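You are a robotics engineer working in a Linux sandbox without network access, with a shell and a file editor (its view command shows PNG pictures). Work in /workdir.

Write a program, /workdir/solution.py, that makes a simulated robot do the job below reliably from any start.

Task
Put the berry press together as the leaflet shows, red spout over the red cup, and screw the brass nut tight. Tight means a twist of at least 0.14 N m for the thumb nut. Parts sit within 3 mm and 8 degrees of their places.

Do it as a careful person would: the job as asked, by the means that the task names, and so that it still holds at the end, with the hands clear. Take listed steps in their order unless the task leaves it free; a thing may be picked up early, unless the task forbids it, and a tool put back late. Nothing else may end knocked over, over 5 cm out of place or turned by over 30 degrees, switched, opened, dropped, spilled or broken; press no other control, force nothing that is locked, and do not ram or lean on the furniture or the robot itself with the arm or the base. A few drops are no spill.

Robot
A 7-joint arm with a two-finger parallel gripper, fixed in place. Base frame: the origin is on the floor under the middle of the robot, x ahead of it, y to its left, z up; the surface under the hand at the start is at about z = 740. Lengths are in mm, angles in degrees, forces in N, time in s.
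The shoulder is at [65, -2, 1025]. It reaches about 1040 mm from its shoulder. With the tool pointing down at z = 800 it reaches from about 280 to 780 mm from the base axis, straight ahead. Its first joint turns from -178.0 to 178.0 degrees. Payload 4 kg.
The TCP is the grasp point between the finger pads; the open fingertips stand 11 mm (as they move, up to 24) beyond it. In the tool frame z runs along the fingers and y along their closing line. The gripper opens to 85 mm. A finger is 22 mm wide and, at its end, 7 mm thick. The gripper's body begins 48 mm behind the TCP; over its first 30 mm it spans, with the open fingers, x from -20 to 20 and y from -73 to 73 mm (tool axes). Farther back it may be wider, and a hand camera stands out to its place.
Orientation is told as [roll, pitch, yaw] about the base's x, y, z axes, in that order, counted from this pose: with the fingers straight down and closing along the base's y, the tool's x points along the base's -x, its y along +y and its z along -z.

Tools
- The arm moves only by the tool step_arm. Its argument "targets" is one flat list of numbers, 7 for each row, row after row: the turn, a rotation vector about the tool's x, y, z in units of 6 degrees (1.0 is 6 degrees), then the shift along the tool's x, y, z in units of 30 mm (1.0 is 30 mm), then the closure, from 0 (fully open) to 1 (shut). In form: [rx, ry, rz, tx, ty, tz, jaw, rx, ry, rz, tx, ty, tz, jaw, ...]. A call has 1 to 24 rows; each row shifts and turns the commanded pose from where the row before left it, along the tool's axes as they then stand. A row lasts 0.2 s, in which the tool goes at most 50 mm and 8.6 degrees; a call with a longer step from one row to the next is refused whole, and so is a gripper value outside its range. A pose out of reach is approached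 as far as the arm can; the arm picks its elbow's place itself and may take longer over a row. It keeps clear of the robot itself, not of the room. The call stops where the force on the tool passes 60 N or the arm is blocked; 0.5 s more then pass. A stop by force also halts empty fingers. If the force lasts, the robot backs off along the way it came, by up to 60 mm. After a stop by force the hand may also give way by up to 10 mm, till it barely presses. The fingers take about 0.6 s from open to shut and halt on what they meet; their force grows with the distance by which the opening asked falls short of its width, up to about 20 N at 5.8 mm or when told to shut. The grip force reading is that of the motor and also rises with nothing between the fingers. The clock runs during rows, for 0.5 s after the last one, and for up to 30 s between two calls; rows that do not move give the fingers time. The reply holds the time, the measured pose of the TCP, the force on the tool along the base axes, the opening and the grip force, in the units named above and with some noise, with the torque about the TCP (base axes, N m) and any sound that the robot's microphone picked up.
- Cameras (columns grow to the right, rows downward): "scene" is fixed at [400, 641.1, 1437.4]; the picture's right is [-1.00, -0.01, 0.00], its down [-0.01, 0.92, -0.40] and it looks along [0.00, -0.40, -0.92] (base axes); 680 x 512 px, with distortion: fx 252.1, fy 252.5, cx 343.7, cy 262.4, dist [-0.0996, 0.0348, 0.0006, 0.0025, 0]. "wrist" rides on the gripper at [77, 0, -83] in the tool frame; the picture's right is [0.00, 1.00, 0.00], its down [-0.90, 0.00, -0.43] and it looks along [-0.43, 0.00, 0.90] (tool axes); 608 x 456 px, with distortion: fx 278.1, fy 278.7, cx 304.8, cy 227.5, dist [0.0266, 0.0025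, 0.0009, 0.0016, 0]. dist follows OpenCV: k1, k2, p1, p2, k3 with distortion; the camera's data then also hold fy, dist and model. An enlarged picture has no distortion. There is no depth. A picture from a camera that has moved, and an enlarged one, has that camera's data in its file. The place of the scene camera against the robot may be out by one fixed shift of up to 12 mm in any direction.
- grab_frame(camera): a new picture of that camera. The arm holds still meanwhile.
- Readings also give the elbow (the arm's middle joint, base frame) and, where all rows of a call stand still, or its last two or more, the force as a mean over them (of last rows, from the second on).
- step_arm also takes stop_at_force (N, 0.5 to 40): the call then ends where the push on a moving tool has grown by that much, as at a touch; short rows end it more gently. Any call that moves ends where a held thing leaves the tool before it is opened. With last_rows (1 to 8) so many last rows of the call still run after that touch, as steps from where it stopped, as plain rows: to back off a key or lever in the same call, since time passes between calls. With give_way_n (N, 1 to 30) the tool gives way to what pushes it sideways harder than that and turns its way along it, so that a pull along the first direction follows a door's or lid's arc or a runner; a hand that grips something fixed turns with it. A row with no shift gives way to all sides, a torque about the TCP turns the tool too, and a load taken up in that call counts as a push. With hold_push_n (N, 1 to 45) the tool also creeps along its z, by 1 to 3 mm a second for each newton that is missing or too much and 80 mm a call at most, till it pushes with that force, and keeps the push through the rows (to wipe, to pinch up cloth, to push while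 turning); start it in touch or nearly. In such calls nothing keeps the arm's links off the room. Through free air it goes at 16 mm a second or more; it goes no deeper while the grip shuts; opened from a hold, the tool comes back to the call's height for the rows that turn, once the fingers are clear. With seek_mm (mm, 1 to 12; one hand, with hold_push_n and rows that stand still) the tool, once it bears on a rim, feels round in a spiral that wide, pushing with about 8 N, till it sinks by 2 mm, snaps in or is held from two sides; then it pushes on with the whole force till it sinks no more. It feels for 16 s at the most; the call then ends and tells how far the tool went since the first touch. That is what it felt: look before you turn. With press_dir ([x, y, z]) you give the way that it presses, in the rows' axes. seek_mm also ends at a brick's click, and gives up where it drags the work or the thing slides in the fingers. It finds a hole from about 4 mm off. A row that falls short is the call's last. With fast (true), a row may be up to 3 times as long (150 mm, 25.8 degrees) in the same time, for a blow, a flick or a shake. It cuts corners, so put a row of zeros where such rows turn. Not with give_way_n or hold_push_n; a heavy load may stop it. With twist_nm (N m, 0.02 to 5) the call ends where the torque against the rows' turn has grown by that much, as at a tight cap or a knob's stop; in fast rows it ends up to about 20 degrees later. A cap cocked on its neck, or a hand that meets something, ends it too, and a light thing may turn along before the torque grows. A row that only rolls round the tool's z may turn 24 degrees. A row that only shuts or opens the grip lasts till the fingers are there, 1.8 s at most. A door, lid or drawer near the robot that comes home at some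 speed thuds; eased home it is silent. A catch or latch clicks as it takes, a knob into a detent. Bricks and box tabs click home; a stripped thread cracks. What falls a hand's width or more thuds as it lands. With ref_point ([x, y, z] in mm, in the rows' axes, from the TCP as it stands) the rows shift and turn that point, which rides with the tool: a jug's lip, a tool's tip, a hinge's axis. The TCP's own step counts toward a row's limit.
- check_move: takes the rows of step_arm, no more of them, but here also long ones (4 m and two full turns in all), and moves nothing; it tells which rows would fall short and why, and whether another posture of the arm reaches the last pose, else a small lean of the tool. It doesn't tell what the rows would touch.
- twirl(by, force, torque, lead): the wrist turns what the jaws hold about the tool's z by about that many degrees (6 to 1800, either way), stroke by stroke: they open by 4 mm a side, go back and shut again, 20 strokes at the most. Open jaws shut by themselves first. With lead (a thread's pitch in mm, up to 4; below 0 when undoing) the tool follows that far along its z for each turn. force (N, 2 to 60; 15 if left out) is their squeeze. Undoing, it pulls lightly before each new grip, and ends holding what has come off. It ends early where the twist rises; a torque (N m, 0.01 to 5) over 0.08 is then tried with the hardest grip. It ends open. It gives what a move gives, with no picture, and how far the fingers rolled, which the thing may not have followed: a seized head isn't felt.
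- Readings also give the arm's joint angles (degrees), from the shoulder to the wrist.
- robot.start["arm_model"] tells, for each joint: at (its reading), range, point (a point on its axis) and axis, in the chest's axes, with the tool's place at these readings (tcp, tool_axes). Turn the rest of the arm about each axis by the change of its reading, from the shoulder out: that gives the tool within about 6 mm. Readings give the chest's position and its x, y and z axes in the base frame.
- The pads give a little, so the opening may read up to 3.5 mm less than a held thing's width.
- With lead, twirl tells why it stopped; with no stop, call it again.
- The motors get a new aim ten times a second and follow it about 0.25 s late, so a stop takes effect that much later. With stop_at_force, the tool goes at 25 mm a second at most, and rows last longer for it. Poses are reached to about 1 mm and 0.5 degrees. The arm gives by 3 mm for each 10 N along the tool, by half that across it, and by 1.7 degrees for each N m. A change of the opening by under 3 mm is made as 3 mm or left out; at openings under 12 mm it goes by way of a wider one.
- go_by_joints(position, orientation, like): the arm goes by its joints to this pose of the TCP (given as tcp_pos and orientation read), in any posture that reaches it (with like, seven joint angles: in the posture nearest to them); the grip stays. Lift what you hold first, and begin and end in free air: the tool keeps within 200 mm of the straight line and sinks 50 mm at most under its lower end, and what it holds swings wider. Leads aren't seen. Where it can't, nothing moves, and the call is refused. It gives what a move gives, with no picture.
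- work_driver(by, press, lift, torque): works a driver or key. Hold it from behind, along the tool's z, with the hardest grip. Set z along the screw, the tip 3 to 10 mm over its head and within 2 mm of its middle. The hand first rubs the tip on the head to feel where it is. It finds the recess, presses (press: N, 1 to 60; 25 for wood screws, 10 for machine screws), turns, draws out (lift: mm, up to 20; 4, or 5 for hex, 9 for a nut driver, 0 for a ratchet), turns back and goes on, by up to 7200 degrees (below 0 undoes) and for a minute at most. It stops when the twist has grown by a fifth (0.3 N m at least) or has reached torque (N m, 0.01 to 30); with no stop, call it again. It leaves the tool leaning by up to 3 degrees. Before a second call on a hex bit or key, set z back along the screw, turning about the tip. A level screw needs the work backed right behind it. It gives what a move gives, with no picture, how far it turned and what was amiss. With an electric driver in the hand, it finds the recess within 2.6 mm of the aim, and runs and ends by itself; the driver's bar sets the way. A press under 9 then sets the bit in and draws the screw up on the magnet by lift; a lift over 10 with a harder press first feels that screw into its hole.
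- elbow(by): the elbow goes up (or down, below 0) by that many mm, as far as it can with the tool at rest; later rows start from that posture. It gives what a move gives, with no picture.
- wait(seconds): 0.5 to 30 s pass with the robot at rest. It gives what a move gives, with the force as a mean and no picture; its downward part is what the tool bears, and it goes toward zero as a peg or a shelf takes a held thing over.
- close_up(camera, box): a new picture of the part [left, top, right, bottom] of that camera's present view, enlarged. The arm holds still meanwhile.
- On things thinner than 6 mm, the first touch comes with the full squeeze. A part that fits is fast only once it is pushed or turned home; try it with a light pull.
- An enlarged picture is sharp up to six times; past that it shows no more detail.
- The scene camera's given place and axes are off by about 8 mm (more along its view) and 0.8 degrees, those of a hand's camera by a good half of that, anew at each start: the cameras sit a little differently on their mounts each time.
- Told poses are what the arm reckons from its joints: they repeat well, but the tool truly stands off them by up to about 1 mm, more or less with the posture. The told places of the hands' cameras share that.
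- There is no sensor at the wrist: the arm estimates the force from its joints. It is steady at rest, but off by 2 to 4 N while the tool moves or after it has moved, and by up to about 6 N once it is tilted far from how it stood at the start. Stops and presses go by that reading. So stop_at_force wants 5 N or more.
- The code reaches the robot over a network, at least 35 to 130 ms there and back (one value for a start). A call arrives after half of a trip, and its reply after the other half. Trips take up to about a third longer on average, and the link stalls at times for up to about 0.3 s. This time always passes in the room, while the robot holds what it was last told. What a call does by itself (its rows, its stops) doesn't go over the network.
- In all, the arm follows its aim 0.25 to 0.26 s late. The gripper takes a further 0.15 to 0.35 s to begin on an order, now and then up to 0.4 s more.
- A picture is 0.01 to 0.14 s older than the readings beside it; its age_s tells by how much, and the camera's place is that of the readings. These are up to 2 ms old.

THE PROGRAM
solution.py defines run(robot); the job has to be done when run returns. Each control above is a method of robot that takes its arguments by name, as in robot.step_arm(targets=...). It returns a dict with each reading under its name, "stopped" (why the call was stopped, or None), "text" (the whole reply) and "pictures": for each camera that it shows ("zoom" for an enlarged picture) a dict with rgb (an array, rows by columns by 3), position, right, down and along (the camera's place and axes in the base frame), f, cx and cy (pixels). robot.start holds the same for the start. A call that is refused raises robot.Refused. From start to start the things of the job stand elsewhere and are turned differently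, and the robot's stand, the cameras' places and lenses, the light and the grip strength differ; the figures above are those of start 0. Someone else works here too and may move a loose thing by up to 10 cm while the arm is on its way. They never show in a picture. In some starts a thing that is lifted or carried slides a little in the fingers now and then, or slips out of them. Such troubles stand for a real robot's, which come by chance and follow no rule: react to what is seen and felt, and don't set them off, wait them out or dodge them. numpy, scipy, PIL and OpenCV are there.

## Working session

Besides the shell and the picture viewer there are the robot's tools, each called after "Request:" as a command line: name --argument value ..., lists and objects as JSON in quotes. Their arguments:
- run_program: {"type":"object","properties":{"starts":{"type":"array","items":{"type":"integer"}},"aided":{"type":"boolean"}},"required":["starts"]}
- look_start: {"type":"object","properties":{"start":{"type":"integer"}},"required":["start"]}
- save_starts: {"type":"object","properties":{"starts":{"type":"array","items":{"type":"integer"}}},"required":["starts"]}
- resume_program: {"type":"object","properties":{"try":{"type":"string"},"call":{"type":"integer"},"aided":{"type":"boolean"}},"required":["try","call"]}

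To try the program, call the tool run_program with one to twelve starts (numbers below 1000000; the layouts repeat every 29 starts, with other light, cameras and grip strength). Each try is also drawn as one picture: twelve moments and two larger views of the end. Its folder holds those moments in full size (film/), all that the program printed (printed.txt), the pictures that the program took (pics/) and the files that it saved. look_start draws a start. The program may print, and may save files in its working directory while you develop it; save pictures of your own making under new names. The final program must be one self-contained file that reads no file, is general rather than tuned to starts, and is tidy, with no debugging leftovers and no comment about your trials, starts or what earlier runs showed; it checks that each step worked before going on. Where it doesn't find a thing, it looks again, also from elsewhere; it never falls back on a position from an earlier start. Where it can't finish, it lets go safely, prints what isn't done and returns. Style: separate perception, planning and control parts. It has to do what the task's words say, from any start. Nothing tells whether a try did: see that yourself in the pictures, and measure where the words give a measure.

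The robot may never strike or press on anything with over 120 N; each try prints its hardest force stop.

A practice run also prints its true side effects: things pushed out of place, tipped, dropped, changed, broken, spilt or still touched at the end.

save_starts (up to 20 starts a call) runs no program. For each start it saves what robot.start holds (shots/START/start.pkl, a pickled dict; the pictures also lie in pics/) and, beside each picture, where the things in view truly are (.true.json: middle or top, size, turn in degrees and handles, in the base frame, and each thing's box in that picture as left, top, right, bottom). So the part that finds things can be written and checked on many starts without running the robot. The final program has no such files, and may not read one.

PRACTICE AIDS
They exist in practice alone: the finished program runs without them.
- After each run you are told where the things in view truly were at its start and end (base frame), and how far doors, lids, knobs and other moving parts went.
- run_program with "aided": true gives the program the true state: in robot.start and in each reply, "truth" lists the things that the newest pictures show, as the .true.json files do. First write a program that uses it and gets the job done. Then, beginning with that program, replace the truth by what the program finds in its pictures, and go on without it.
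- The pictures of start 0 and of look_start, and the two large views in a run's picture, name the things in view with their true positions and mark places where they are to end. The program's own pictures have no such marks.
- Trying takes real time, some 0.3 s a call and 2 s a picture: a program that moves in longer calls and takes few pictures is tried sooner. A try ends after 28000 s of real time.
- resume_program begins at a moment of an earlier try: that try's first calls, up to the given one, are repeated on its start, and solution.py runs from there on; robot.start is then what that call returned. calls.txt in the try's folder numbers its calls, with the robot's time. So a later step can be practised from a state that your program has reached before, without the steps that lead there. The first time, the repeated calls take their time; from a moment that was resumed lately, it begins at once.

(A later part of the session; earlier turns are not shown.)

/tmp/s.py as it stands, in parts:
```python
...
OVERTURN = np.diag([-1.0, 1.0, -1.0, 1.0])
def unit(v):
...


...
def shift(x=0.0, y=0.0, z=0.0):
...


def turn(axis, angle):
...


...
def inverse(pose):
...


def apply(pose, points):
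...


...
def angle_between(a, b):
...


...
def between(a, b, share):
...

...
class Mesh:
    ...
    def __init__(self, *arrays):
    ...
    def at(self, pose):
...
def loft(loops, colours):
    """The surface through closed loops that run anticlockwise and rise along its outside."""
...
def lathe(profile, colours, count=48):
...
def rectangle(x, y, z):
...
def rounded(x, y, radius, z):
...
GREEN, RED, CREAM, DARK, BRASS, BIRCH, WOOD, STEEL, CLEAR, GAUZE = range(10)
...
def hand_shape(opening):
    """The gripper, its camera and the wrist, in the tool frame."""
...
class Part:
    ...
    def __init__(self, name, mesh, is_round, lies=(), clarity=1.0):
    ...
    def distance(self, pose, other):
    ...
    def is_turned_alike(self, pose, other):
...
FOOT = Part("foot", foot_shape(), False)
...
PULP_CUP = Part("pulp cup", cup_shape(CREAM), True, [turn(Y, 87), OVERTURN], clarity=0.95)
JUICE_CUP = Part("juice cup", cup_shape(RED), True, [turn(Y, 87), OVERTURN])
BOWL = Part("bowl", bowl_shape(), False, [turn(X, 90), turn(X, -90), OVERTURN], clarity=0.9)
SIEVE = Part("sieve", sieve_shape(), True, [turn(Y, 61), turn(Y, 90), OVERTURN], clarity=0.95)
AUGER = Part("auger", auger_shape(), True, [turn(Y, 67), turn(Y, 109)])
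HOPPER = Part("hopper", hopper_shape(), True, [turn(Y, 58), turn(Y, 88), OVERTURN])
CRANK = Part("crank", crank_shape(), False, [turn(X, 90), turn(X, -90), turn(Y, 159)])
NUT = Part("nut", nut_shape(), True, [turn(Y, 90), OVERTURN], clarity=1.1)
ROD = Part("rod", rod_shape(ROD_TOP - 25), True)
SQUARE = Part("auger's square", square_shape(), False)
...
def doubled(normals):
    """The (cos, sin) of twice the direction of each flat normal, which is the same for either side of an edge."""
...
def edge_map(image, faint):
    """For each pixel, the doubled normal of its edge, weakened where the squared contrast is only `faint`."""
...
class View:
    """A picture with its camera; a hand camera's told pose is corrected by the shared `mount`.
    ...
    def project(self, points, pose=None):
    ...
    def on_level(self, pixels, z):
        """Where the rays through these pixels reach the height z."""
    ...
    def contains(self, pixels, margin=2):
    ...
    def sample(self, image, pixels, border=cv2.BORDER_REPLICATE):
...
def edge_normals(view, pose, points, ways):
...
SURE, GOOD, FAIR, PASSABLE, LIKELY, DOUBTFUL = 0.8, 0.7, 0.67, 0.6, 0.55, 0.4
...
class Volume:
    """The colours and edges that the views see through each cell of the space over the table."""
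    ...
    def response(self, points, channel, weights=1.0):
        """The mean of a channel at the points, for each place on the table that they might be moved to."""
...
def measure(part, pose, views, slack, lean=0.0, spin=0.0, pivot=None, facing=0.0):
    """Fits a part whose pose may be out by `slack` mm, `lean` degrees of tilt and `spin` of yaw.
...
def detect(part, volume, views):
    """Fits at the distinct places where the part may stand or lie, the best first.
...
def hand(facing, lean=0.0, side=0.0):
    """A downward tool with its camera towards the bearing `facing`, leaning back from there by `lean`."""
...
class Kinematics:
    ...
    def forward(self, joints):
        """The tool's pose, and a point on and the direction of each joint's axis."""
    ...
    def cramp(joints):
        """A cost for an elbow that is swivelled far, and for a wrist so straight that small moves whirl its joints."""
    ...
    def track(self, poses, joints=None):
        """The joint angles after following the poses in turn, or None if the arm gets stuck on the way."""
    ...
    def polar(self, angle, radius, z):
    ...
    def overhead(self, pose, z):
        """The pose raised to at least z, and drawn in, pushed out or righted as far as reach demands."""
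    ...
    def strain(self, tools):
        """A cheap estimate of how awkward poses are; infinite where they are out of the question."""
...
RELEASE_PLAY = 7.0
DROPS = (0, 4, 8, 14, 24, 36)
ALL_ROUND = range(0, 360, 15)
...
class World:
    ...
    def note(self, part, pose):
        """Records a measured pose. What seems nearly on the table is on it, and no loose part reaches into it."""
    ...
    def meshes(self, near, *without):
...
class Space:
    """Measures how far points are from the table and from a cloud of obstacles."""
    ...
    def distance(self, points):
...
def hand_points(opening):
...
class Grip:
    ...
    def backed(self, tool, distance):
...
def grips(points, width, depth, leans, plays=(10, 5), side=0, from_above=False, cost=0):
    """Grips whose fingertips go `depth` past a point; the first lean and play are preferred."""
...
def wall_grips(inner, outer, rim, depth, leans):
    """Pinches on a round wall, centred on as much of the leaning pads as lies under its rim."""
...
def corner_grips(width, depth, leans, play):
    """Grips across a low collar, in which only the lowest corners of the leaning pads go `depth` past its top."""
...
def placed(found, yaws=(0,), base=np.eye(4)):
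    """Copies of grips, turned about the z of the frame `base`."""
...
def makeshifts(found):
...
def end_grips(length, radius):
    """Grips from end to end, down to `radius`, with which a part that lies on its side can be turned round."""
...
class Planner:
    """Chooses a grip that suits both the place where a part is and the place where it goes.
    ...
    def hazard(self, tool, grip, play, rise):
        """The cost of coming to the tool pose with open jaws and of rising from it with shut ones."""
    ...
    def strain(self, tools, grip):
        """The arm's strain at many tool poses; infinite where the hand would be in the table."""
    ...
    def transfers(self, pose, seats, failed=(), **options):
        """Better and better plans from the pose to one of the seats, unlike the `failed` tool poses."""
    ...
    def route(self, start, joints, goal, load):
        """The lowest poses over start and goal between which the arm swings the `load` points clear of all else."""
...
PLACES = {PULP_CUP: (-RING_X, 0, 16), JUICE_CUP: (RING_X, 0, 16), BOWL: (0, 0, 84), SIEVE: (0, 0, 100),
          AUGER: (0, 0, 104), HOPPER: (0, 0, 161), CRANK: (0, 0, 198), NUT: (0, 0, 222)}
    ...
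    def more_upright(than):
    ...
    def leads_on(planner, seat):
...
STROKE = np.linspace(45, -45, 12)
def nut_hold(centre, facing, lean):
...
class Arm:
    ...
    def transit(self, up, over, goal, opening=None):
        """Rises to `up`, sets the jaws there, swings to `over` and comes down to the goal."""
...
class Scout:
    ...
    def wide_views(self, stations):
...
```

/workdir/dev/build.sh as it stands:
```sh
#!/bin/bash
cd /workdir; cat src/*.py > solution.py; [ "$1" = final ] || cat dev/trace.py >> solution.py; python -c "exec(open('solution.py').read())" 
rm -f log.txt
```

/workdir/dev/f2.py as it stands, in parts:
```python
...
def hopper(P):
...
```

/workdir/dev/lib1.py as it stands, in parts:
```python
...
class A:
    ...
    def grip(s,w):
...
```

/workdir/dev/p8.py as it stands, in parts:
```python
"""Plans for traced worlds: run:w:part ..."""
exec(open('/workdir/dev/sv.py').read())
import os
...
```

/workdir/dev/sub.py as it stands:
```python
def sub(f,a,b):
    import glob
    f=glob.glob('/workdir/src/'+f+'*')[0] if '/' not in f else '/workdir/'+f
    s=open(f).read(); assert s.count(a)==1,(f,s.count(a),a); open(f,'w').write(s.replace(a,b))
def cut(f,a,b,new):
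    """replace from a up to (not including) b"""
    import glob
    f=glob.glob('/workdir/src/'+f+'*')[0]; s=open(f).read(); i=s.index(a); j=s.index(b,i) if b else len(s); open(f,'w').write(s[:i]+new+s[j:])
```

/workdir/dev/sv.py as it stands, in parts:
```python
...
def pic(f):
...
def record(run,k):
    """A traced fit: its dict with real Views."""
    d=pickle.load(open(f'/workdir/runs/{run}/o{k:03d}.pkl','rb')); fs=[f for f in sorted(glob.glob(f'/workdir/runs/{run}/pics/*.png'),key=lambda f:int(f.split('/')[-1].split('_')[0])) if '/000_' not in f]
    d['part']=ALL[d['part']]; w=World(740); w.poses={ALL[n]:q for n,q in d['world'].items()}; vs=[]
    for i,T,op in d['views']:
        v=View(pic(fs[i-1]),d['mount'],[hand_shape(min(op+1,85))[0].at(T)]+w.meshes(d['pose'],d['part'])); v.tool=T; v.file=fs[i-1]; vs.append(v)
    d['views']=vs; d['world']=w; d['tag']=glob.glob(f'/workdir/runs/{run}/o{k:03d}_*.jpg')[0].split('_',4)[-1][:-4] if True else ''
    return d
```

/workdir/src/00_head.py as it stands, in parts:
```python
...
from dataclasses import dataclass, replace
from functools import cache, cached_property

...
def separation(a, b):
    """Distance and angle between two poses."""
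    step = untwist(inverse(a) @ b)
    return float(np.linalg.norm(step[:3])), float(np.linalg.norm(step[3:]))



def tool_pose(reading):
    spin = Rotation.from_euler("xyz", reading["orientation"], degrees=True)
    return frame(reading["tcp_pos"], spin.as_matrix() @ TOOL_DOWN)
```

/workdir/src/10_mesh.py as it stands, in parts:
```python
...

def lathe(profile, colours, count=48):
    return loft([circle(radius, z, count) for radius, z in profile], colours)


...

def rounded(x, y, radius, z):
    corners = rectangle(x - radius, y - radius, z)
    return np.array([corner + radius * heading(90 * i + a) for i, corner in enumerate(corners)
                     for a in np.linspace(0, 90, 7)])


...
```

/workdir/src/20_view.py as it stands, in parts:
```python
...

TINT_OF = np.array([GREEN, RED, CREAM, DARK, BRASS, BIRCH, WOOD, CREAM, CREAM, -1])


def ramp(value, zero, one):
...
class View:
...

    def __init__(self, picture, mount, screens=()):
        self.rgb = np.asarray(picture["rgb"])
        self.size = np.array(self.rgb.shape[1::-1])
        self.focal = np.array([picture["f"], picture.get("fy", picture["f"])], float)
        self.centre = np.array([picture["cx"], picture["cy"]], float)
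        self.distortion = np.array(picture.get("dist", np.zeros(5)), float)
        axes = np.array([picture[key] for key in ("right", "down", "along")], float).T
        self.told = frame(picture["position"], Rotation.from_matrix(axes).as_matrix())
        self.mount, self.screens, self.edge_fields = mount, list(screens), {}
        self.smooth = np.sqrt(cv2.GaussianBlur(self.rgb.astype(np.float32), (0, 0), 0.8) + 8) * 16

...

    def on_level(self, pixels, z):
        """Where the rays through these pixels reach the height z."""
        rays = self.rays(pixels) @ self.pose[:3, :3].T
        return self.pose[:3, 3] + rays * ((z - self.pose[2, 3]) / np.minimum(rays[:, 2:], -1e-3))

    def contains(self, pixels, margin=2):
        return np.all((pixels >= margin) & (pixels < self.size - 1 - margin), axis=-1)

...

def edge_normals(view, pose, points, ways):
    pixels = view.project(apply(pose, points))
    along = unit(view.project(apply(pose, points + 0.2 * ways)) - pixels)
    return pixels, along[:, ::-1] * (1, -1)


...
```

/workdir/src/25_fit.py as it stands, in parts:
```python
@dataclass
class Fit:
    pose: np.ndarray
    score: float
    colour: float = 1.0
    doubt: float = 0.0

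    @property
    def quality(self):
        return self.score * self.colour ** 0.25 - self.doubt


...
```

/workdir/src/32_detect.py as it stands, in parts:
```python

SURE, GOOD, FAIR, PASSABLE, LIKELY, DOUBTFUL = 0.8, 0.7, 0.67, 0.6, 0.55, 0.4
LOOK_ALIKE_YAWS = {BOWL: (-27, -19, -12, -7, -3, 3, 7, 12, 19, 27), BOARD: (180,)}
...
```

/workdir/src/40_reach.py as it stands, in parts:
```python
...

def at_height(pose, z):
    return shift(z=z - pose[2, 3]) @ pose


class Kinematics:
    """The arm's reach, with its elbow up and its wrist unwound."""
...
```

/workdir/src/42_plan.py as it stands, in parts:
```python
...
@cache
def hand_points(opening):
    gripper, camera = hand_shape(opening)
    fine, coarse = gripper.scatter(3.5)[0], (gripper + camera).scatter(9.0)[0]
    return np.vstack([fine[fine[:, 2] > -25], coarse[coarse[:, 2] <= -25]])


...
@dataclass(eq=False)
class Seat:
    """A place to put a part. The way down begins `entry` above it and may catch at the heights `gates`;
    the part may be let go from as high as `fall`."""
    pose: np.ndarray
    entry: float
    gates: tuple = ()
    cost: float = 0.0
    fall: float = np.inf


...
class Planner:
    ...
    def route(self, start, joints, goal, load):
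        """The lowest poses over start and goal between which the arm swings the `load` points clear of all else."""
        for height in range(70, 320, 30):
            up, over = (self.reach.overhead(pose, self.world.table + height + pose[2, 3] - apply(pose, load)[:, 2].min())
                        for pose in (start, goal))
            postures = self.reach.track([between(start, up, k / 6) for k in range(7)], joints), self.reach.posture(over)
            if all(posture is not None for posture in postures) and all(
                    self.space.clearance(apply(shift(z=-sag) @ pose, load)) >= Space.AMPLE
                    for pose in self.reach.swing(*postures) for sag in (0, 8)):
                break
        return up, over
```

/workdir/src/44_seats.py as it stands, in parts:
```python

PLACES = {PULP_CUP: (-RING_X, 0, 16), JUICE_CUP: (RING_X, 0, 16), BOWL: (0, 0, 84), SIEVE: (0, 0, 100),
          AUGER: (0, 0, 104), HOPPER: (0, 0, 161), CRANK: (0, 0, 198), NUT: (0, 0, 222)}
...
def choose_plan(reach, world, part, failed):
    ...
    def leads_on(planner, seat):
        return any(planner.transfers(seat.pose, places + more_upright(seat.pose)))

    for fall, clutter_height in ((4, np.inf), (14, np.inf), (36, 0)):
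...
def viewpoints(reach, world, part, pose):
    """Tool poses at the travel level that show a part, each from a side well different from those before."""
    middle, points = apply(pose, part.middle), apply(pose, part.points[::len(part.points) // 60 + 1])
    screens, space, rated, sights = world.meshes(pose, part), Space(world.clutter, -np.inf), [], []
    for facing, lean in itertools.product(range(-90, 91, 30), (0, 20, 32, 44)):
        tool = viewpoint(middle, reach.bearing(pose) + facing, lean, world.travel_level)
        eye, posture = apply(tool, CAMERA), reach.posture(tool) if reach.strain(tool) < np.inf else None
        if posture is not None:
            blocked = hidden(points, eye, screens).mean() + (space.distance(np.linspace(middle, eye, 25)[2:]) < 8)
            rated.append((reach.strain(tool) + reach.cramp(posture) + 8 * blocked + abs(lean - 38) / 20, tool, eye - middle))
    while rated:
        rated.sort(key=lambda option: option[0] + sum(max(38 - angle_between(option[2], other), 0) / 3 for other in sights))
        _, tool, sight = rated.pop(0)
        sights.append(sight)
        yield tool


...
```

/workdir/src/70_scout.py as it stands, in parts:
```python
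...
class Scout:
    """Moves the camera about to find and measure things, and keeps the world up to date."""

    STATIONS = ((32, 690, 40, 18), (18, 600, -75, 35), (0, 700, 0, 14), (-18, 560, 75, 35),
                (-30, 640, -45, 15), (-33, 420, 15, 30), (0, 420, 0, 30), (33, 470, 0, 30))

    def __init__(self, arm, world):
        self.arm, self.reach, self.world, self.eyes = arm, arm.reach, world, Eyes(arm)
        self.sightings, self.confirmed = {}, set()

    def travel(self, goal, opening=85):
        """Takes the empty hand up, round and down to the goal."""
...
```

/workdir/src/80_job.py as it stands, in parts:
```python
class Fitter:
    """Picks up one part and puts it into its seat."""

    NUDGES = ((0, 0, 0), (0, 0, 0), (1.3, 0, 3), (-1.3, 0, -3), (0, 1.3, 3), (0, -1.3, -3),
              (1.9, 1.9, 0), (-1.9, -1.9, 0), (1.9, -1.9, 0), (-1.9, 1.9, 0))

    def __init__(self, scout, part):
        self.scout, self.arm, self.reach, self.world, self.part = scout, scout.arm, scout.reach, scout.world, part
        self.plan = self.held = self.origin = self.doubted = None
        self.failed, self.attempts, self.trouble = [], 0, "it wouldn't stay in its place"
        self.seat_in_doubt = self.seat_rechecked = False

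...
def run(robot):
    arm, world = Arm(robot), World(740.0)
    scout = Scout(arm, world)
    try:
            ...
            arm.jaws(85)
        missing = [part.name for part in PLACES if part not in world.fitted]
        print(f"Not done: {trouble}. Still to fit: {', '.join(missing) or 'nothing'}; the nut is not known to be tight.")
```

```bash
cd /workdir && awk 'length>120 {print FILENAME":"FNR": "$0}' src/*.py | sed 's/src\///'
```

```text
15_shapes.py:28:     body = lathe([(4.6, 16), (4.6, 12), (41, 12), (41, 0), (46.5, 0), (46.5, 15), (46.3, 66.4), (43.9, 66.4), (42.9, 16),
15_shapes.py:51:     funnel = lathe([(34.7, 8), (34.7, 0), (38.3, 0), (38.6, 5), (57.3, 30.6), (53.4, 30.6), (34.7, 8), (34.7, 0)], CREAM)
15_shapes.py:57:     socket = loft([rectangle(s, s, z) for s, z in ((7.3, 15), (7.3, 0), (12.6, 0), (12.6, 15), (7.3, 15), (7.3, 0))], STEEL)
15_shapes.py:63:     return lathe([(4.5, 19), (4.5, 0), (9.2, 0), (9.2, 5), (13.5, 5), (14.7, 7), (14.7, 17), (13.5, 19), (4.5, 19), (4.5, 0)],
20_view.py:18:     wood = [np.median(v[woody]) if woody.mean() > 0.1 else usual for v, usual in ((warm, 0.26), (yellow, 0.32), (g, 4.5))]
20_view.py:86:             self.edge_fields[level] = cv2.GaussianBlur(edge_map(self.smooth, 30), (0, 0), 2 ** (level / 2)).astype(np.float16)
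25_fit.py:20:             tracks.append((view, apply(inverse(anchor) @ pose, points), doubled(edge_normals(view, pose, points, ways)[1])))
25_fit.py:75:         self.aside = scale * shifts[np.argmax(np.mean(met / (met + 6), axis=0) * (1 - np.sum(shifts ** 2, axis=1) / 25))]
25_fit.py:86:         """How well the picture shows each edge point, and its worth: the outline counts most, as glare can hide the rest."""
25_fit.py:109:             slopes[:6] = [np.sum((track.view.project(apply(nudge @ pose, track.points)) - pixels) * normals, axis=1) / 0.01
32_detect.py:24:                 self.channels[layer] += shown * np.dstack([view.sample(tints, pixels), edge_map(view.sample(view.smooth, pixels), 60)])
32_detect.py:56:             filled = sum(weight * self.response(points[shown & (tints == tint)], tint) for tint, weight in weights.items())
32_detect.py:80:         shown = (np.sum(unit(own_eye - own) * part.mesh.normals[faces], axis=1) > 0.2) & view.contains(pixels) & (tints >= 0)
32_detect.py:134:                     fits.append(replace(fit, score=fit.score * (1 - 0.08 * (min(len(views), 4) - len(near)) - slope / 1800)))
40_reach.py:60:                 step = slopes.T @ np.linalg.solve(slopes * weights ** 2 @ slopes.T + 50 * np.eye(6), error) * weights ** 2
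40_reach.py:86:         return [self.forward(joints)[0] for joints in np.linspace(start, goal, int(np.abs(goal - start).max() / 2.5) + 2)]
42_plan.py:152:     return makeshifts(placed(grips([(0, 0, radius)], length, 0, (0,), (7,)), (0, 180), shift(z=length / 2) @ turn(X, -90)))
42_plan.py:155: CUP_GRIPS = grips([(0, 0, 46)], 55.5, 10, (20, 5, 35, 50, 70, 90)) + grips([(0, 0, 30)], 54, 8, range(-180, 180, 15), cost=3)
42_plan.py:168:     CRANK: placed(grips([(0, 0, 10)], 26, 5.5, (0, 10, -10)) + grips([(0, 0, 11)], 26, 4.5, (20, -20, 30, -30), cost=2), (0, 180))
42_plan.py:173:                  + placed(grips([(0, 0, 32)], 23.6, 4, (50, 65, 35, 80, 10, -35, -50, -65), (10,)), range(0, 360, 90), shift(84.7))),
42_plan.py:174:     NUT: grips([(0, 0, 11.5)], 29, 5, (8, 0, 18, -15)) + grips([(0, 0, 12.5)], 29, 4, (30, 45, 60, 75, -30, -45), cost=2.5)
42_plan.py:175:     + grips([(0, 0, 11)], 29, 3, (90, 110, 130, 180, -60, -75), cost=3) + grips([(0, 0, 9.5)], 29, 1.5, (-150, -142, 142), cost=4),
42_plan.py:184:         space.distance(apply(grip.backed(grip.tool, back), hand_points(grip.width + 2 * grip.play))) > 2 for back in (0, 15))]
42_plan.py:251:         way_in = [between(above, back, k / 6) for k in range(6)] + [between(back, tool, share) for share in (0, 0.3, 0.6, 0.8)]
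42_plan.py:277:         found = [(shift(z=drop) @ pose, seat.cost + drop / 1.5, (seat, drop)) for drop, seat in itertools.product(DROPS, seats)
42_plan.py:323:             up, over = (self.reach.overhead(pose, self.world.table + height + pose[2, 3] - apply(pose, load)[:, 2].min())
44_seats.py:36:     grid = np.array(list(itertools.product(*(np.arange(low, high, 15) for low, high in zip(hull.min_bound, hull.max_bound)))))
44_seats.py:51:         if space.distance(apply(pose, part.points)) > 10 and not (part.distance(pose, now) < 40 and part.is_turned_alike(pose, now)):
44_seats.py:73:             plans = list(planner.transfers(pose, seats, failed, suits=lambda seat: seat.gates or leads_on(planner, seat)))
44_seats.py:95:             rated.append((reach.strain(tool) + reach.cramp(posture) + 8 * blocked + abs(lean - 38) / 20, tool, eye - middle))
44_seats.py:97:         rated.sort(key=lambda option: option[0] + sum(max(38 - angle_between(option[2], other), 0) / 3 for other in sights))
44_seats.py:128:         if all(planner.hazard(nut_hold(centre, facing + angle, lean), grip, RELEASE_PLAY, 10) < 6 for angle in STROKE[[0, 5, -1]]):
60_arm.py:89:             self.reading = self.order("go_by_joints", position=goal[:3, 3].tolist(), orientation=angles.tolist(), like=like.tolist())
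70_scout.py:35:         stations = [self.reach.polar(np.clip(start + aside, -110, 110), 480, level) @ hand(0, 30) for aside in (0, 45, -45, -90, 90)]
70_scout.py:62:                 self.confirmed = self.confirmed | {part} if best > max(rival + 0.15, LIKELY) else self.confirmed - {part}
70_scout.py:90:             yield from [fit.pose for fit in detect(part, Volume(views, ground[:3, 3], 240), views)[:2] if fit.quality > 0.3]
70_scout.py:95:         """The best fit of the part near the guess; one that is fair but not good `enough` is checked from two more sides."""
70_scout.py:141:         fit = max((measure(SQUARE, auger @ turn(Z, yaw), views, 1.0, spin=6) for yaw in range(0, 90, 15)), key=lambda fit: fit.score)
80_job.py:98:         self.arm.transit(*Planner(self.reach, self.world, self.part).route(self.arm.aim, self.arm.joints, goal, load), goal)
80_job.py:108:         landmark, pose = (SQUARE, self.world.poses[AUGER]) if threads and self.part is CRANK else (ROD, self.world.poses[FOOT])
80_job.py:170:                 self.world.note(self.part, self.plan.seat.pose if over_seat else at_height(pose, self.world.table - 200))
80_job.py:254:         print(f"Not done: {trouble}. Still to fit: {', '.join(missing) or 'nothing'}; the nut is not known to be tight.")
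```

```bash
cd /workdir && rm -rf /tmp/src_pre && cp -r src /tmp/src_pre && python - <<'EOF'
exec(open('/workdir/dev/sub.py').read())
sub('00', "\n\n\n\ndef tool_pose", "\n\n\ndef tool_pose")
sub('00', "    return float(np.linalg.norm(step[:3])), float(np.linalg.norm(step[3:]))\n", '''    return float(np.linalg.norm(step[:3])), float(np.linalg.norm(step[3:]))


def at_height(pose, z):
    return shift(z=z - pose[2, 3]) @ pose
''')
sub('40', '''def at_height(pose, z):
    return shift(z=z - pose[2, 3]) @ pose


''', '')
# shapes
sub('15', """(46.5, 15), (46.3, 66.4), (43.9, 66.4), (42.9, 16),
                  (4.6, 16),""", """(46.5, 15), (46.3, 66.4), (43.9, 66.4),
                  (42.9, 16), (4.6, 16),""")
sub('15', """(53.4, 30.6), (34.7, 8), (34.7, 0)], CREAM)""", """(53.4, 30.6),
                    (34.7, 8), (34.7, 0)], CREAM)""")
sub('15', """    socket = loft([rectangle(s, s, z) for s, z in ((7.3, 15), (7.3, 0), (12.6, 0), (12.6, 15), (7.3, 15), (7.3, 0))], STEEL)
""", """    profile = [(7.3, 15), (7.3, 0), (12.6, 0), (12.6, 15), (7.3, 15), (7.3, 0)]
    socket = loft([rectangle(half, half, z) for half, z in profile], STEEL)
""")
sub('15', """(13.5, 19), (4.5, 19), (4.5, 0)],
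                 BRASS, 32)""", """(13.5, 19),
                  (4.5, 19), (4.5, 0)], BRASS, 32)""")
sub('10', "def lathe(profile, colours, count=48):\n", 'def lathe(profile, colours, count=48):\n    """The surface of revolution about z through (radius, z) points."""\n')
sub('10', "def rounded(x, y, radius, z):\n", 'def rounded(x, y, radius, z):\n    """A rectangle with round corners."""\n')
# view
sub('20', """    wood = [np.median(v[woody]) if woody.mean() > 0.1 else usual for v, usual in ((warm, 0.26), (yellow, 0.32), (g, 4.5))]
""", """    wood = [np.median(values[woody]) for values in (warm, yellow, g)] if woody.mean() > 0.1 else USUAL_WOOD
""")
sub('20', "CREAM, CREAM, -1])\n", "CREAM, CREAM, -1])\nUSUAL_WOOD = (0.26, 0.32, 4.5)\n")
sub('20', """            self.edge_fields[level] = cv2.GaussianBlur(edge_map(self.smooth, 30), (0, 0), 2 ** (level / 2)).astype(np.float16)
""", """            field = cv2.GaussianBlur(edge_map(self.smooth, 30), (0, 0), 2 ** (level / 2))
            self.edge_fields[level] = field.astype(np.float16)
""")
cut('20', "    def on_level(", "    def contains(", "")
sub('20', "def __init__(self, picture, mount, screens=()):", "def __init__(self, picture, mount):")
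sub('20', "mount, list(screens), {}", "mount, [], {}")
sub('20', "def edge_normals(view, pose, points, ways):\n", 'def edge_normals(view, pose, points, ways):\n    """Where edge points lie in the picture, and the normals of their edges there."""\n')
# fit
sub('25', """            tracks.append((view, apply(inverse(anchor) @ pose, points), doubled(edge_normals(view, pose, points, ways)[1])))
""", """            normals = edge_normals(view, pose, points, ways)[1]
            tracks.append((view, apply(inverse(anchor) @ pose, points), doubled(normals)))
""")
sub('25', """        self.aside = scale * shifts[np.argmax(np.mean(met / (met + 6), axis=0) * (1 - np.sum(shifts ** 2, axis=1) / 25))]
""", """        merits = np.mean(met / (met + 6), axis=0) * (1 - np.sum(shifts ** 2, axis=1) / 25)
        self.aside = scale * shifts[np.argmax(merits)]
""")
sub('25', """\"\"\"How well the picture shows each edge point, and its worth: the outline counts most, as glare can hide the rest.\"\"\"""", """\"\"\"How well the picture shows each edge point, and its worth: most on the outline, as glare hides the rest.\"\"\"""")
sub('25', """            slopes[:6] = [np.sum((track.view.project(apply(nudge @ pose, track.points)) - pixels) * normals, axis=1) / 0.01
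                          for nudge in nudges]
""", """            nudged = np.array([track.view.project(apply(nudge @ pose, track.points)) for nudge in nudges])
            slopes[:6] = np.sum((nudged - pixels) * normals, axis=2) / 0.01
""")
sub('25', "class Fit:\n", 'class Fit:\n    """A pose, how well its edges (`score`) and colours show in the pictures, and how unlikely it is to stay so."""\n')
# detect
sub('32', """                self.channels[layer] += shown * np.dstack([view.sample(tints, pixels), edge_map(view.sample(view.smooth, pixels), 60)])
""", """                edges = edge_map(view.sample(view.smooth, pixels), 60)
                self.channels[layer] += shown * np.dstack([view.sample(tints, pixels), edges])
""")
sub('32', """            filled = sum(weight * self.response(points[shown & (tints == tint)], tint) for tint, weight in weights.items())
""", """            filled = sum(weights[tint] * self.response(points[shown & (tints == tint)], tint) for tint in weights)
""")
sub('32', """        shown = (np.sum(unit(own_eye - own) * part.mesh.normals[faces], axis=1) > 0.2) & view.contains(pixels) & (tints >= 0)
""", """        facing = np.sum(unit(own_eye - own) * part.mesh.normals[faces], axis=1) > 0.2
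        shown = facing & view.contains(pixels) & (tints >= 0)
""")
sub('32', """                    fits.append(replace(fit, score=fit.score * (1 - 0.08 * (min(len(views), 4) - len(near)) - slope / 1800)))
""", """                    discount = 0.08 * (min(len(views), 4) - len(near)) + slope / 1800
                    fits.append(replace(fit, score=fit.score * (1 - discount)))
""")
sub('32', "SURE, GOOD, FAIR,", "# Grades of a fit's quality, and the turns under which a part looks nearly the same.\nSURE, GOOD, FAIR,")
# reach
sub('40', """                step = slopes.T @ np.linalg.solve(slopes * weights ** 2 @ slopes.T + 50 * np.eye(6), error) * weights ** 2
""", """                weighted = slopes * weights ** 2
                step = weighted.T @ np.linalg.solve(weighted @ slopes.T + 50 * np.eye(6), error)
""")
sub('40', """        return [self.forward(joints)[0] for joints in np.linspace(start, goal, int(np.abs(goal - start).max() / 2.5) + 2)]
""", """        count = int(np.abs(goal - start).max() / 2.5) + 2
        return [self.forward(joints)[0] for joints in np.linspace(start, goal, count)]
""")
# plan
cut('42', "    return makeshifts(placed(grips([(0, 0, radius)]", "class Seat:", '''    lying = shift(z=length / 2) @ turn(X, -90)
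    return makeshifts(placed(grips([(0, 0, radius)], length, 0, (0,), (7,)), (0, 180), lying))


def cup_grips():
    """Across the cup, near its rim or else at half its height."""
    return (grips([(0, 0, 46)], 55.5, 10, (20, 5, 35, 50, 70, 90))
            + grips([(0, 0, 30)], 54, 8, range(-180, 180, 15), cost=3))


def bowl_grips():
    """On the wall, on the skirt of an overturned bowl, or from end to end."""
    return (placed(wall_grips(43.8, 46.2, 66, 16, (40, 30, 50, 20, -30, -45)), ALL_ROUND)
            + placed(wall_grips(41, 46, 0, 3, (45, 35, -35, -45)), ALL_ROUND, OVERTURN)
            + placed(end_grips(66.4, 30), (0, 25, -25, 180, 205, 155)))


def sieve_grips():
    """On the band, across the tip of an overturned sieve, or from end to end."""
    return (wall_grips(39.6, 42.1, 68, 13, (40, 30, 50, 20, 5, -15, -30, -45))
            + placed(corner_grips(41.5, 6, (0, 25, 40, -25), 11), base=OVERTURN) + end_grips(68, 9))


def auger_grips():
    """Across the shaft or else across the flight."""
    return (grips([(0, 0, 80)], 22, 9, (25, 10, 40, 55, 70, 82, 95, 110, 130, -20, -45, -70, -90, -110), (12, 6))
            + grips([(0, 0, 40)], 56, 6, range(-150, 180, 20), (9,), cost=10))


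def hopper_grips():
    """On the sloping wall, or across the collar of an overturned hopper."""
    return (grips([(0, 55, 30.6), (0, -55, 30.6)], 4, 17, (0, 15, -15), (9,), side=37)
            + placed(corner_grips(76.5, 5, (40, 50, 25, 0, -25, 65), 4), base=OVERTURN))


def crank_grips():
    """Across the socket; a crank that has fallen over is also taken from below, by its arm or by its knob."""
    across = grips([(0, 0, 10)], 26, 5.5, (0, 10, -10)) + grips([(0, 0, 11)], 26, 4.5, (20, -20, 30, -30), cost=2)
    along = grips([(0, 0, 12)], 26, 3, (0, 10, 20, -10, -20), cost=3)
    below = grips([(0, 0, -3)], 26, 3, (0, 20, -20))
    arm = grips([(0, 0, 0)], 5, 4, (0, 25, -25))
    knob = grips([(0, 0, 32)], 23.6, 4, (50, 65, 35, 80, 10, -35, -50, -65), (10,))
    return placed(across, (0, 180)) + placed(along, (90, 270)) + makeshifts(
        placed(below, (0, 180), OVERTURN) + placed(arm, (0, 180), shift(40, 0, 2.5) @ turn(X, 90))
        + placed(arm, (0, 180), shift(40, 0, 2.5) @ turn(X, -90)) + placed(knob, range(0, 360, 90), shift(84.7)))


def nut_grips():
    """Across the knurl, best from straight above."""
    return (grips([(0, 0, 11.5)], 29, 5, (8, 0, 18, -15))
            + grips([(0, 0, 12.5)], 29, 4, (30, 45, 60, 75, -30, -45), cost=2.5)
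            + grips([(0, 0, 11)], 29, 3, (90, 110, 130, 180, -60, -75), cost=3)
            + grips([(0, 0, 9.5)], 29, 1.5, (-150, -142, 142), cost=4))


GRIPS = {PULP_CUP: cup_grips(), JUICE_CUP: cup_grips(), BOWL: bowl_grips(), SIEVE: sieve_grips(),
         AUGER: auger_grips(), HOPPER: hopper_grips(), CRANK: crank_grips(), NUT: nut_grips()}


@cache
def usable_grips(part):
    """The grips in which the open hand comes in clear of the part itself."""
    def gap(grip, back):
        return space.distance(apply(grip.backed(grip.tool, back), hand_points(grip.width + 2 * grip.play)))

    space = Space(part.points, -np.inf)
    return [grip for grip in GRIPS[part] if gap(grip, 0) > 2 and gap(grip, 15) > 2]


@dataclass(eq=False)
''')
sub('42', """ for k in range(6)] + [between(back, tool, share) for share in (0, 0.3, 0.6, 0.8)]
""", """ for k in range(6)]
        way_in += [between(back, tool, share) for share in (0, 0.3, 0.6, 0.8)]
""")
sub('42', """ (seat, drop)) for drop, seat in itertools.product(DROPS, seats)
""", """ (seat, drop))
                 for drop, seat in itertools.product(DROPS, seats)
""")
sub('42', """        for height in range(70, 320, 30):
            up, over = (self.reach.overhead(pose, self.world.table + height + pose[2, 3] - apply(pose, load)[:, 2].min())
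                        for pose in (start, goal))
""", """        for level in self.world.table + np.arange(70, 320, 30):
            up, over = (self.reach.overhead(pose, level + pose[2, 3] - apply(pose, load)[:, 2].min())
                        for pose in (start, goal))
""")
sub('42', "def hand_points(opening):\n", 'def hand_points(opening):\n    """Points on the hand, close together on its fingers."""\n')
# seats
sub('44', """    grid = np.array(list(itertools.product(*(np.arange(low, high, 15) for low, high in zip(hull.min_bound, hull.max_bound)))))
""", """    lines = [np.arange(low, high, 15) for low, high in zip(hull.min_bound, hull.max_bound)]
    grid = np.array(list(itertools.product(*lines)))
""")
sub('44', """        if space.distance(apply(pose, part.points)) > 10 and not (part.distance(pose, now) < 40 and part.is_turned_alike(pose, now)):
""", """        is_no_change = part.distance(pose, now) < 40 and part.is_turned_alike(pose, now)
        if space.distance(apply(pose, part.points)) > 10 and not is_no_change:
""")
sub('44', """        return any(planner.transfers(seat.pose, places + more_upright(seat.pose)))
""", """        return seat in places or any(planner.transfers(seat.pose, places + more_upright(seat.pose)))
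""")
sub('44', "suits=lambda seat: seat.gates or leads_on(planner, seat)))", "suits=partial(leads_on, planner)))")
sub('00', "from functools import cache, cached_property", "from functools import cache, cached_property, partial")
sub('44', """            rated.append((reach.strain(tool) + reach.cramp(posture) + 8 * blocked + abs(lean - 38) / 20, tool, eye - middle))
    while rated:
        rated.sort(key=lambda option: option[0] + sum(max(38 - angle_between(option[2], other), 0) / 3 for other in sights))
""", """            cost = reach.strain(tool) + reach.cramp(posture) + 8 * blocked + abs(lean - 38) / 20
            rated.append((cost, tool, eye - middle))
    while rated:
        rated.sort(key=lambda option: option[0] + sameness(option[2]))
""")
sub('44', """each from a side well different from those before.\"\"\"
""", """each from a side well different from those before.\"\"\"
    def sameness(sight):
        return sum(max(38 - angle_between(sight, other), 0) / 3 for other in sights)

""")
sub('44', """        if all(planner.hazard(nut_hold(centre, facing + angle, lean), grip, RELEASE_PLAY, 10) < 6 for angle in STROKE[[0, 5, -1]]):
""", """        holds = [nut_hold(centre, facing + angle, lean) for angle in STROKE[[0, 5, -1]]]
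        if all(planner.hazard(hold, grip, RELEASE_PLAY, 10) < 6 for hold in holds):
""")
sub('44', "PLACES = {", "# Where each part belongs in the foot's frame, in the leaflet's order, and the heights at which it may catch.\nPLACES = {")
# arm
sub('60', """position=goal[:3, 3].tolist(), orientation=angles.tolist(), like=like.tolist())""", """position=goal[:3, 3].tolist(), orientation=angles.tolist(),
                                      like=like.tolist())""")
# scout
sub('70', """        stations = [self.reach.polar(np.clip(start + aside, -110, 110), 480, level) @ hand(0, 30) for aside in (0, 45, -45, -90, 90)]
        for view in self.wide_views(stations):
""", """        pan = np.clip(start + np.array([0, 45, -45, -90, 90]), -110, 110)
        for view in self.wide_views(self.reach.polar(angle, 480, level) @ hand(0, 30) for angle in pan):
""")
sub('70', """                self.confirmed = self.confirmed | {part} if best > max(rival + 0.15, LIKELY) else self.confirmed - {part}
""", """                self.confirmed.discard(part)
                if best > max(rival + 0.15, LIKELY):
                    self.confirmed.add(part)
""")
sub('70', """            yield from [fit.pose for fit in detect(part, Volume(views, ground[:3, 3], 240), views)[:2] if fit.quality > 0.3]
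""", """            fits = detect(part, Volume(views, ground[:3, 3], 240), views)
            yield from [fit.pose for fit in fits[:2] if fit.quality > 0.3]
""")
sub('70', "The best fit of the part near the guess; one that is fair but not good `enough` is checked from two more sides.", "The best fit of the part near the guess; one that isn't good `enough` is checked from two more sides.")
sub('70', """        fit = max((measure(SQUARE, auger @ turn(Z, yaw), views, 1.0, spin=6) for yaw in range(0, 90, 15)), key=lambda fit: fit.score)
""", """        fits = [measure(SQUARE, auger @ turn(Z, yaw), views, 1.0, spin=6) for yaw in range(0, 90, 15)]
        fit = max(fits, key=lambda fit: fit.score)
""")
sub('70', "    STATIONS = (", "    # For each picture of the survey: bearing from the foot's, radius, and the hand's facing and lean.\n    STATIONS = (")
# job
sub('80', """        self.arm.transit(*Planner(self.reach, self.world, self.part).route(self.arm.aim, self.arm.joints, goal, load), goal)
""", """        up, over = Planner(self.reach, self.world, self.part).route(self.arm.aim, self.arm.joints, goal, load)
        self.arm.transit(up, over, goal)
""")
sub('80', """        landmark, pose = (SQUARE, self.world.poses[AUGER]) if threads and self.part is CRANK else (ROD, self.world.poses[FOOT])
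""", """        landmark, owner = (SQUARE, AUGER) if threads and self.part is CRANK else (ROD, FOOT)
        pose = self.world.poses[owner]
""")
sub('80', """                self.world.note(self.part, self.plan.seat.pose if over_seat else at_height(pose, self.world.table - 200))
""", """                fallen = at_height(pose, self.world.table - 200)  # noting lifts it onto the table
                self.world.note(self.part, self.plan.seat.pose if over_seat else fallen)
""")
sub('80', """        missing = [part.name for part in PLACES if part not in world.fitted]
        print(f"Not done: {trouble}. Still to fit: {', '.join(missing) or 'nothing'}; the nut is not known to be tight.")""", """        missing = ", ".join(part.name for part in PLACES if part not in world.fitted) or "nothing"
        print(f"Not done: {trouble}. Still to fit: {missing}; the nut is not known to be tight.")""")
sub('80', "    NUDGES = (", "    # The shifts and turns with which a part that catches is tried again.\n    NUDGES = (")
sub('dev/sv.py', "v=View(pic(fs[i-1]),d['mount'],[hand_shape(min(op+1,85))[0].at(T)]+w.meshes(d['pose'],d['part']));", "v=View(pic(fs[i-1]),d['mount']); v.screens=[hand_shape(min(op+1,85))[0].at(T)]+w.meshes(d['pose'],d['part']);")
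EOF
awk 'length>120 {print FILENAME":"FNR": "$0}' src/*.py; dev/build.sh; cat src/*.py | awk 'NF==0{b++; next} {if(b>2) print "blank run before", NR, $0; b=0}'
python - <<'EOF'
import glob,numpy as np
def load(d):
    g={}; exec(''.join(open(f).read() for f in sorted(glob.glob(d+'/*.py'))),g); return g
a,b=load('/tmp/src_pre'),load('/workdir/src')
for p,q in zip(a['GRIPS'],b['GRIPS']):
    x,y=a['usable_grips'](p),b['usable_grips'](q)
    print(p.name,len(x),len(y),all(np.allclose(i.tool,j.tool) and (i.width,i.play,i.cost,i.makeshift)==(j.width,j.play,j.cost,j.makeshift) for i,j in zip(x,y)),np.allclose(p.points,q.points))
EOF
```

```text
blank run before 295 class Part:
blank run before 647 def ray_gaps(mount, first, second, rays, other_rays):
pulp cup 60 60 True True
juice cup 60 60 True True
bowl 397 397 True True
sieve 20 20 True True
auger 42 42 True True
hopper 12 12 True True
crank 115 115 True True
nut 38 38 True True
```

```bash
cd /workdir && python - <<'EOF'
import glob,re
fs=sorted(glob.glob('src/*.py'))
for i,f in enumerate(fs):
    s=open(f).read().strip('\n')
    s=re.sub(r'\n{4,}','\n\n\n',s)
    open(f,'w').write(('\n\n' if i else '')+s+'\n')
EOF
cat src/*.py | awk 'NF==0{b++; next} {if(b>2) print "blank run before", NR, $0; b=0}'; dev/build.sh; rm -rf /tmp/src_036; cp -r src /tmp/src_036; OMP_NUM_THREADS=1 python dev/p8.py 035_start125:010:juice 035_start132:058:crank 2>&1 | tail -3; ls runs/035_start132/w*.pkl | tr '\n' ' '
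```

```text
035_start125:010:juice c1.8 111/35>-60/35 d0 w55.5 seat[255. 556. 756.] yaw75 1.6s
035_start132:058:crank c6.4 41/20>-115/20 d0 w26 seat[359. 451. 938.] yaw-4 1.7s
runs/035_start132/w002.pkl runs/035_start132/w010.pkl runs/035_start132/w018.pkl runs/035_start132/w029.pkl runs/035_start132/w038.pkl runs/035_start132/w047.pkl runs/035_start132/w058.pkl runs/035_start132/w061.pkl runs/035_start132/w070.pkl 
```

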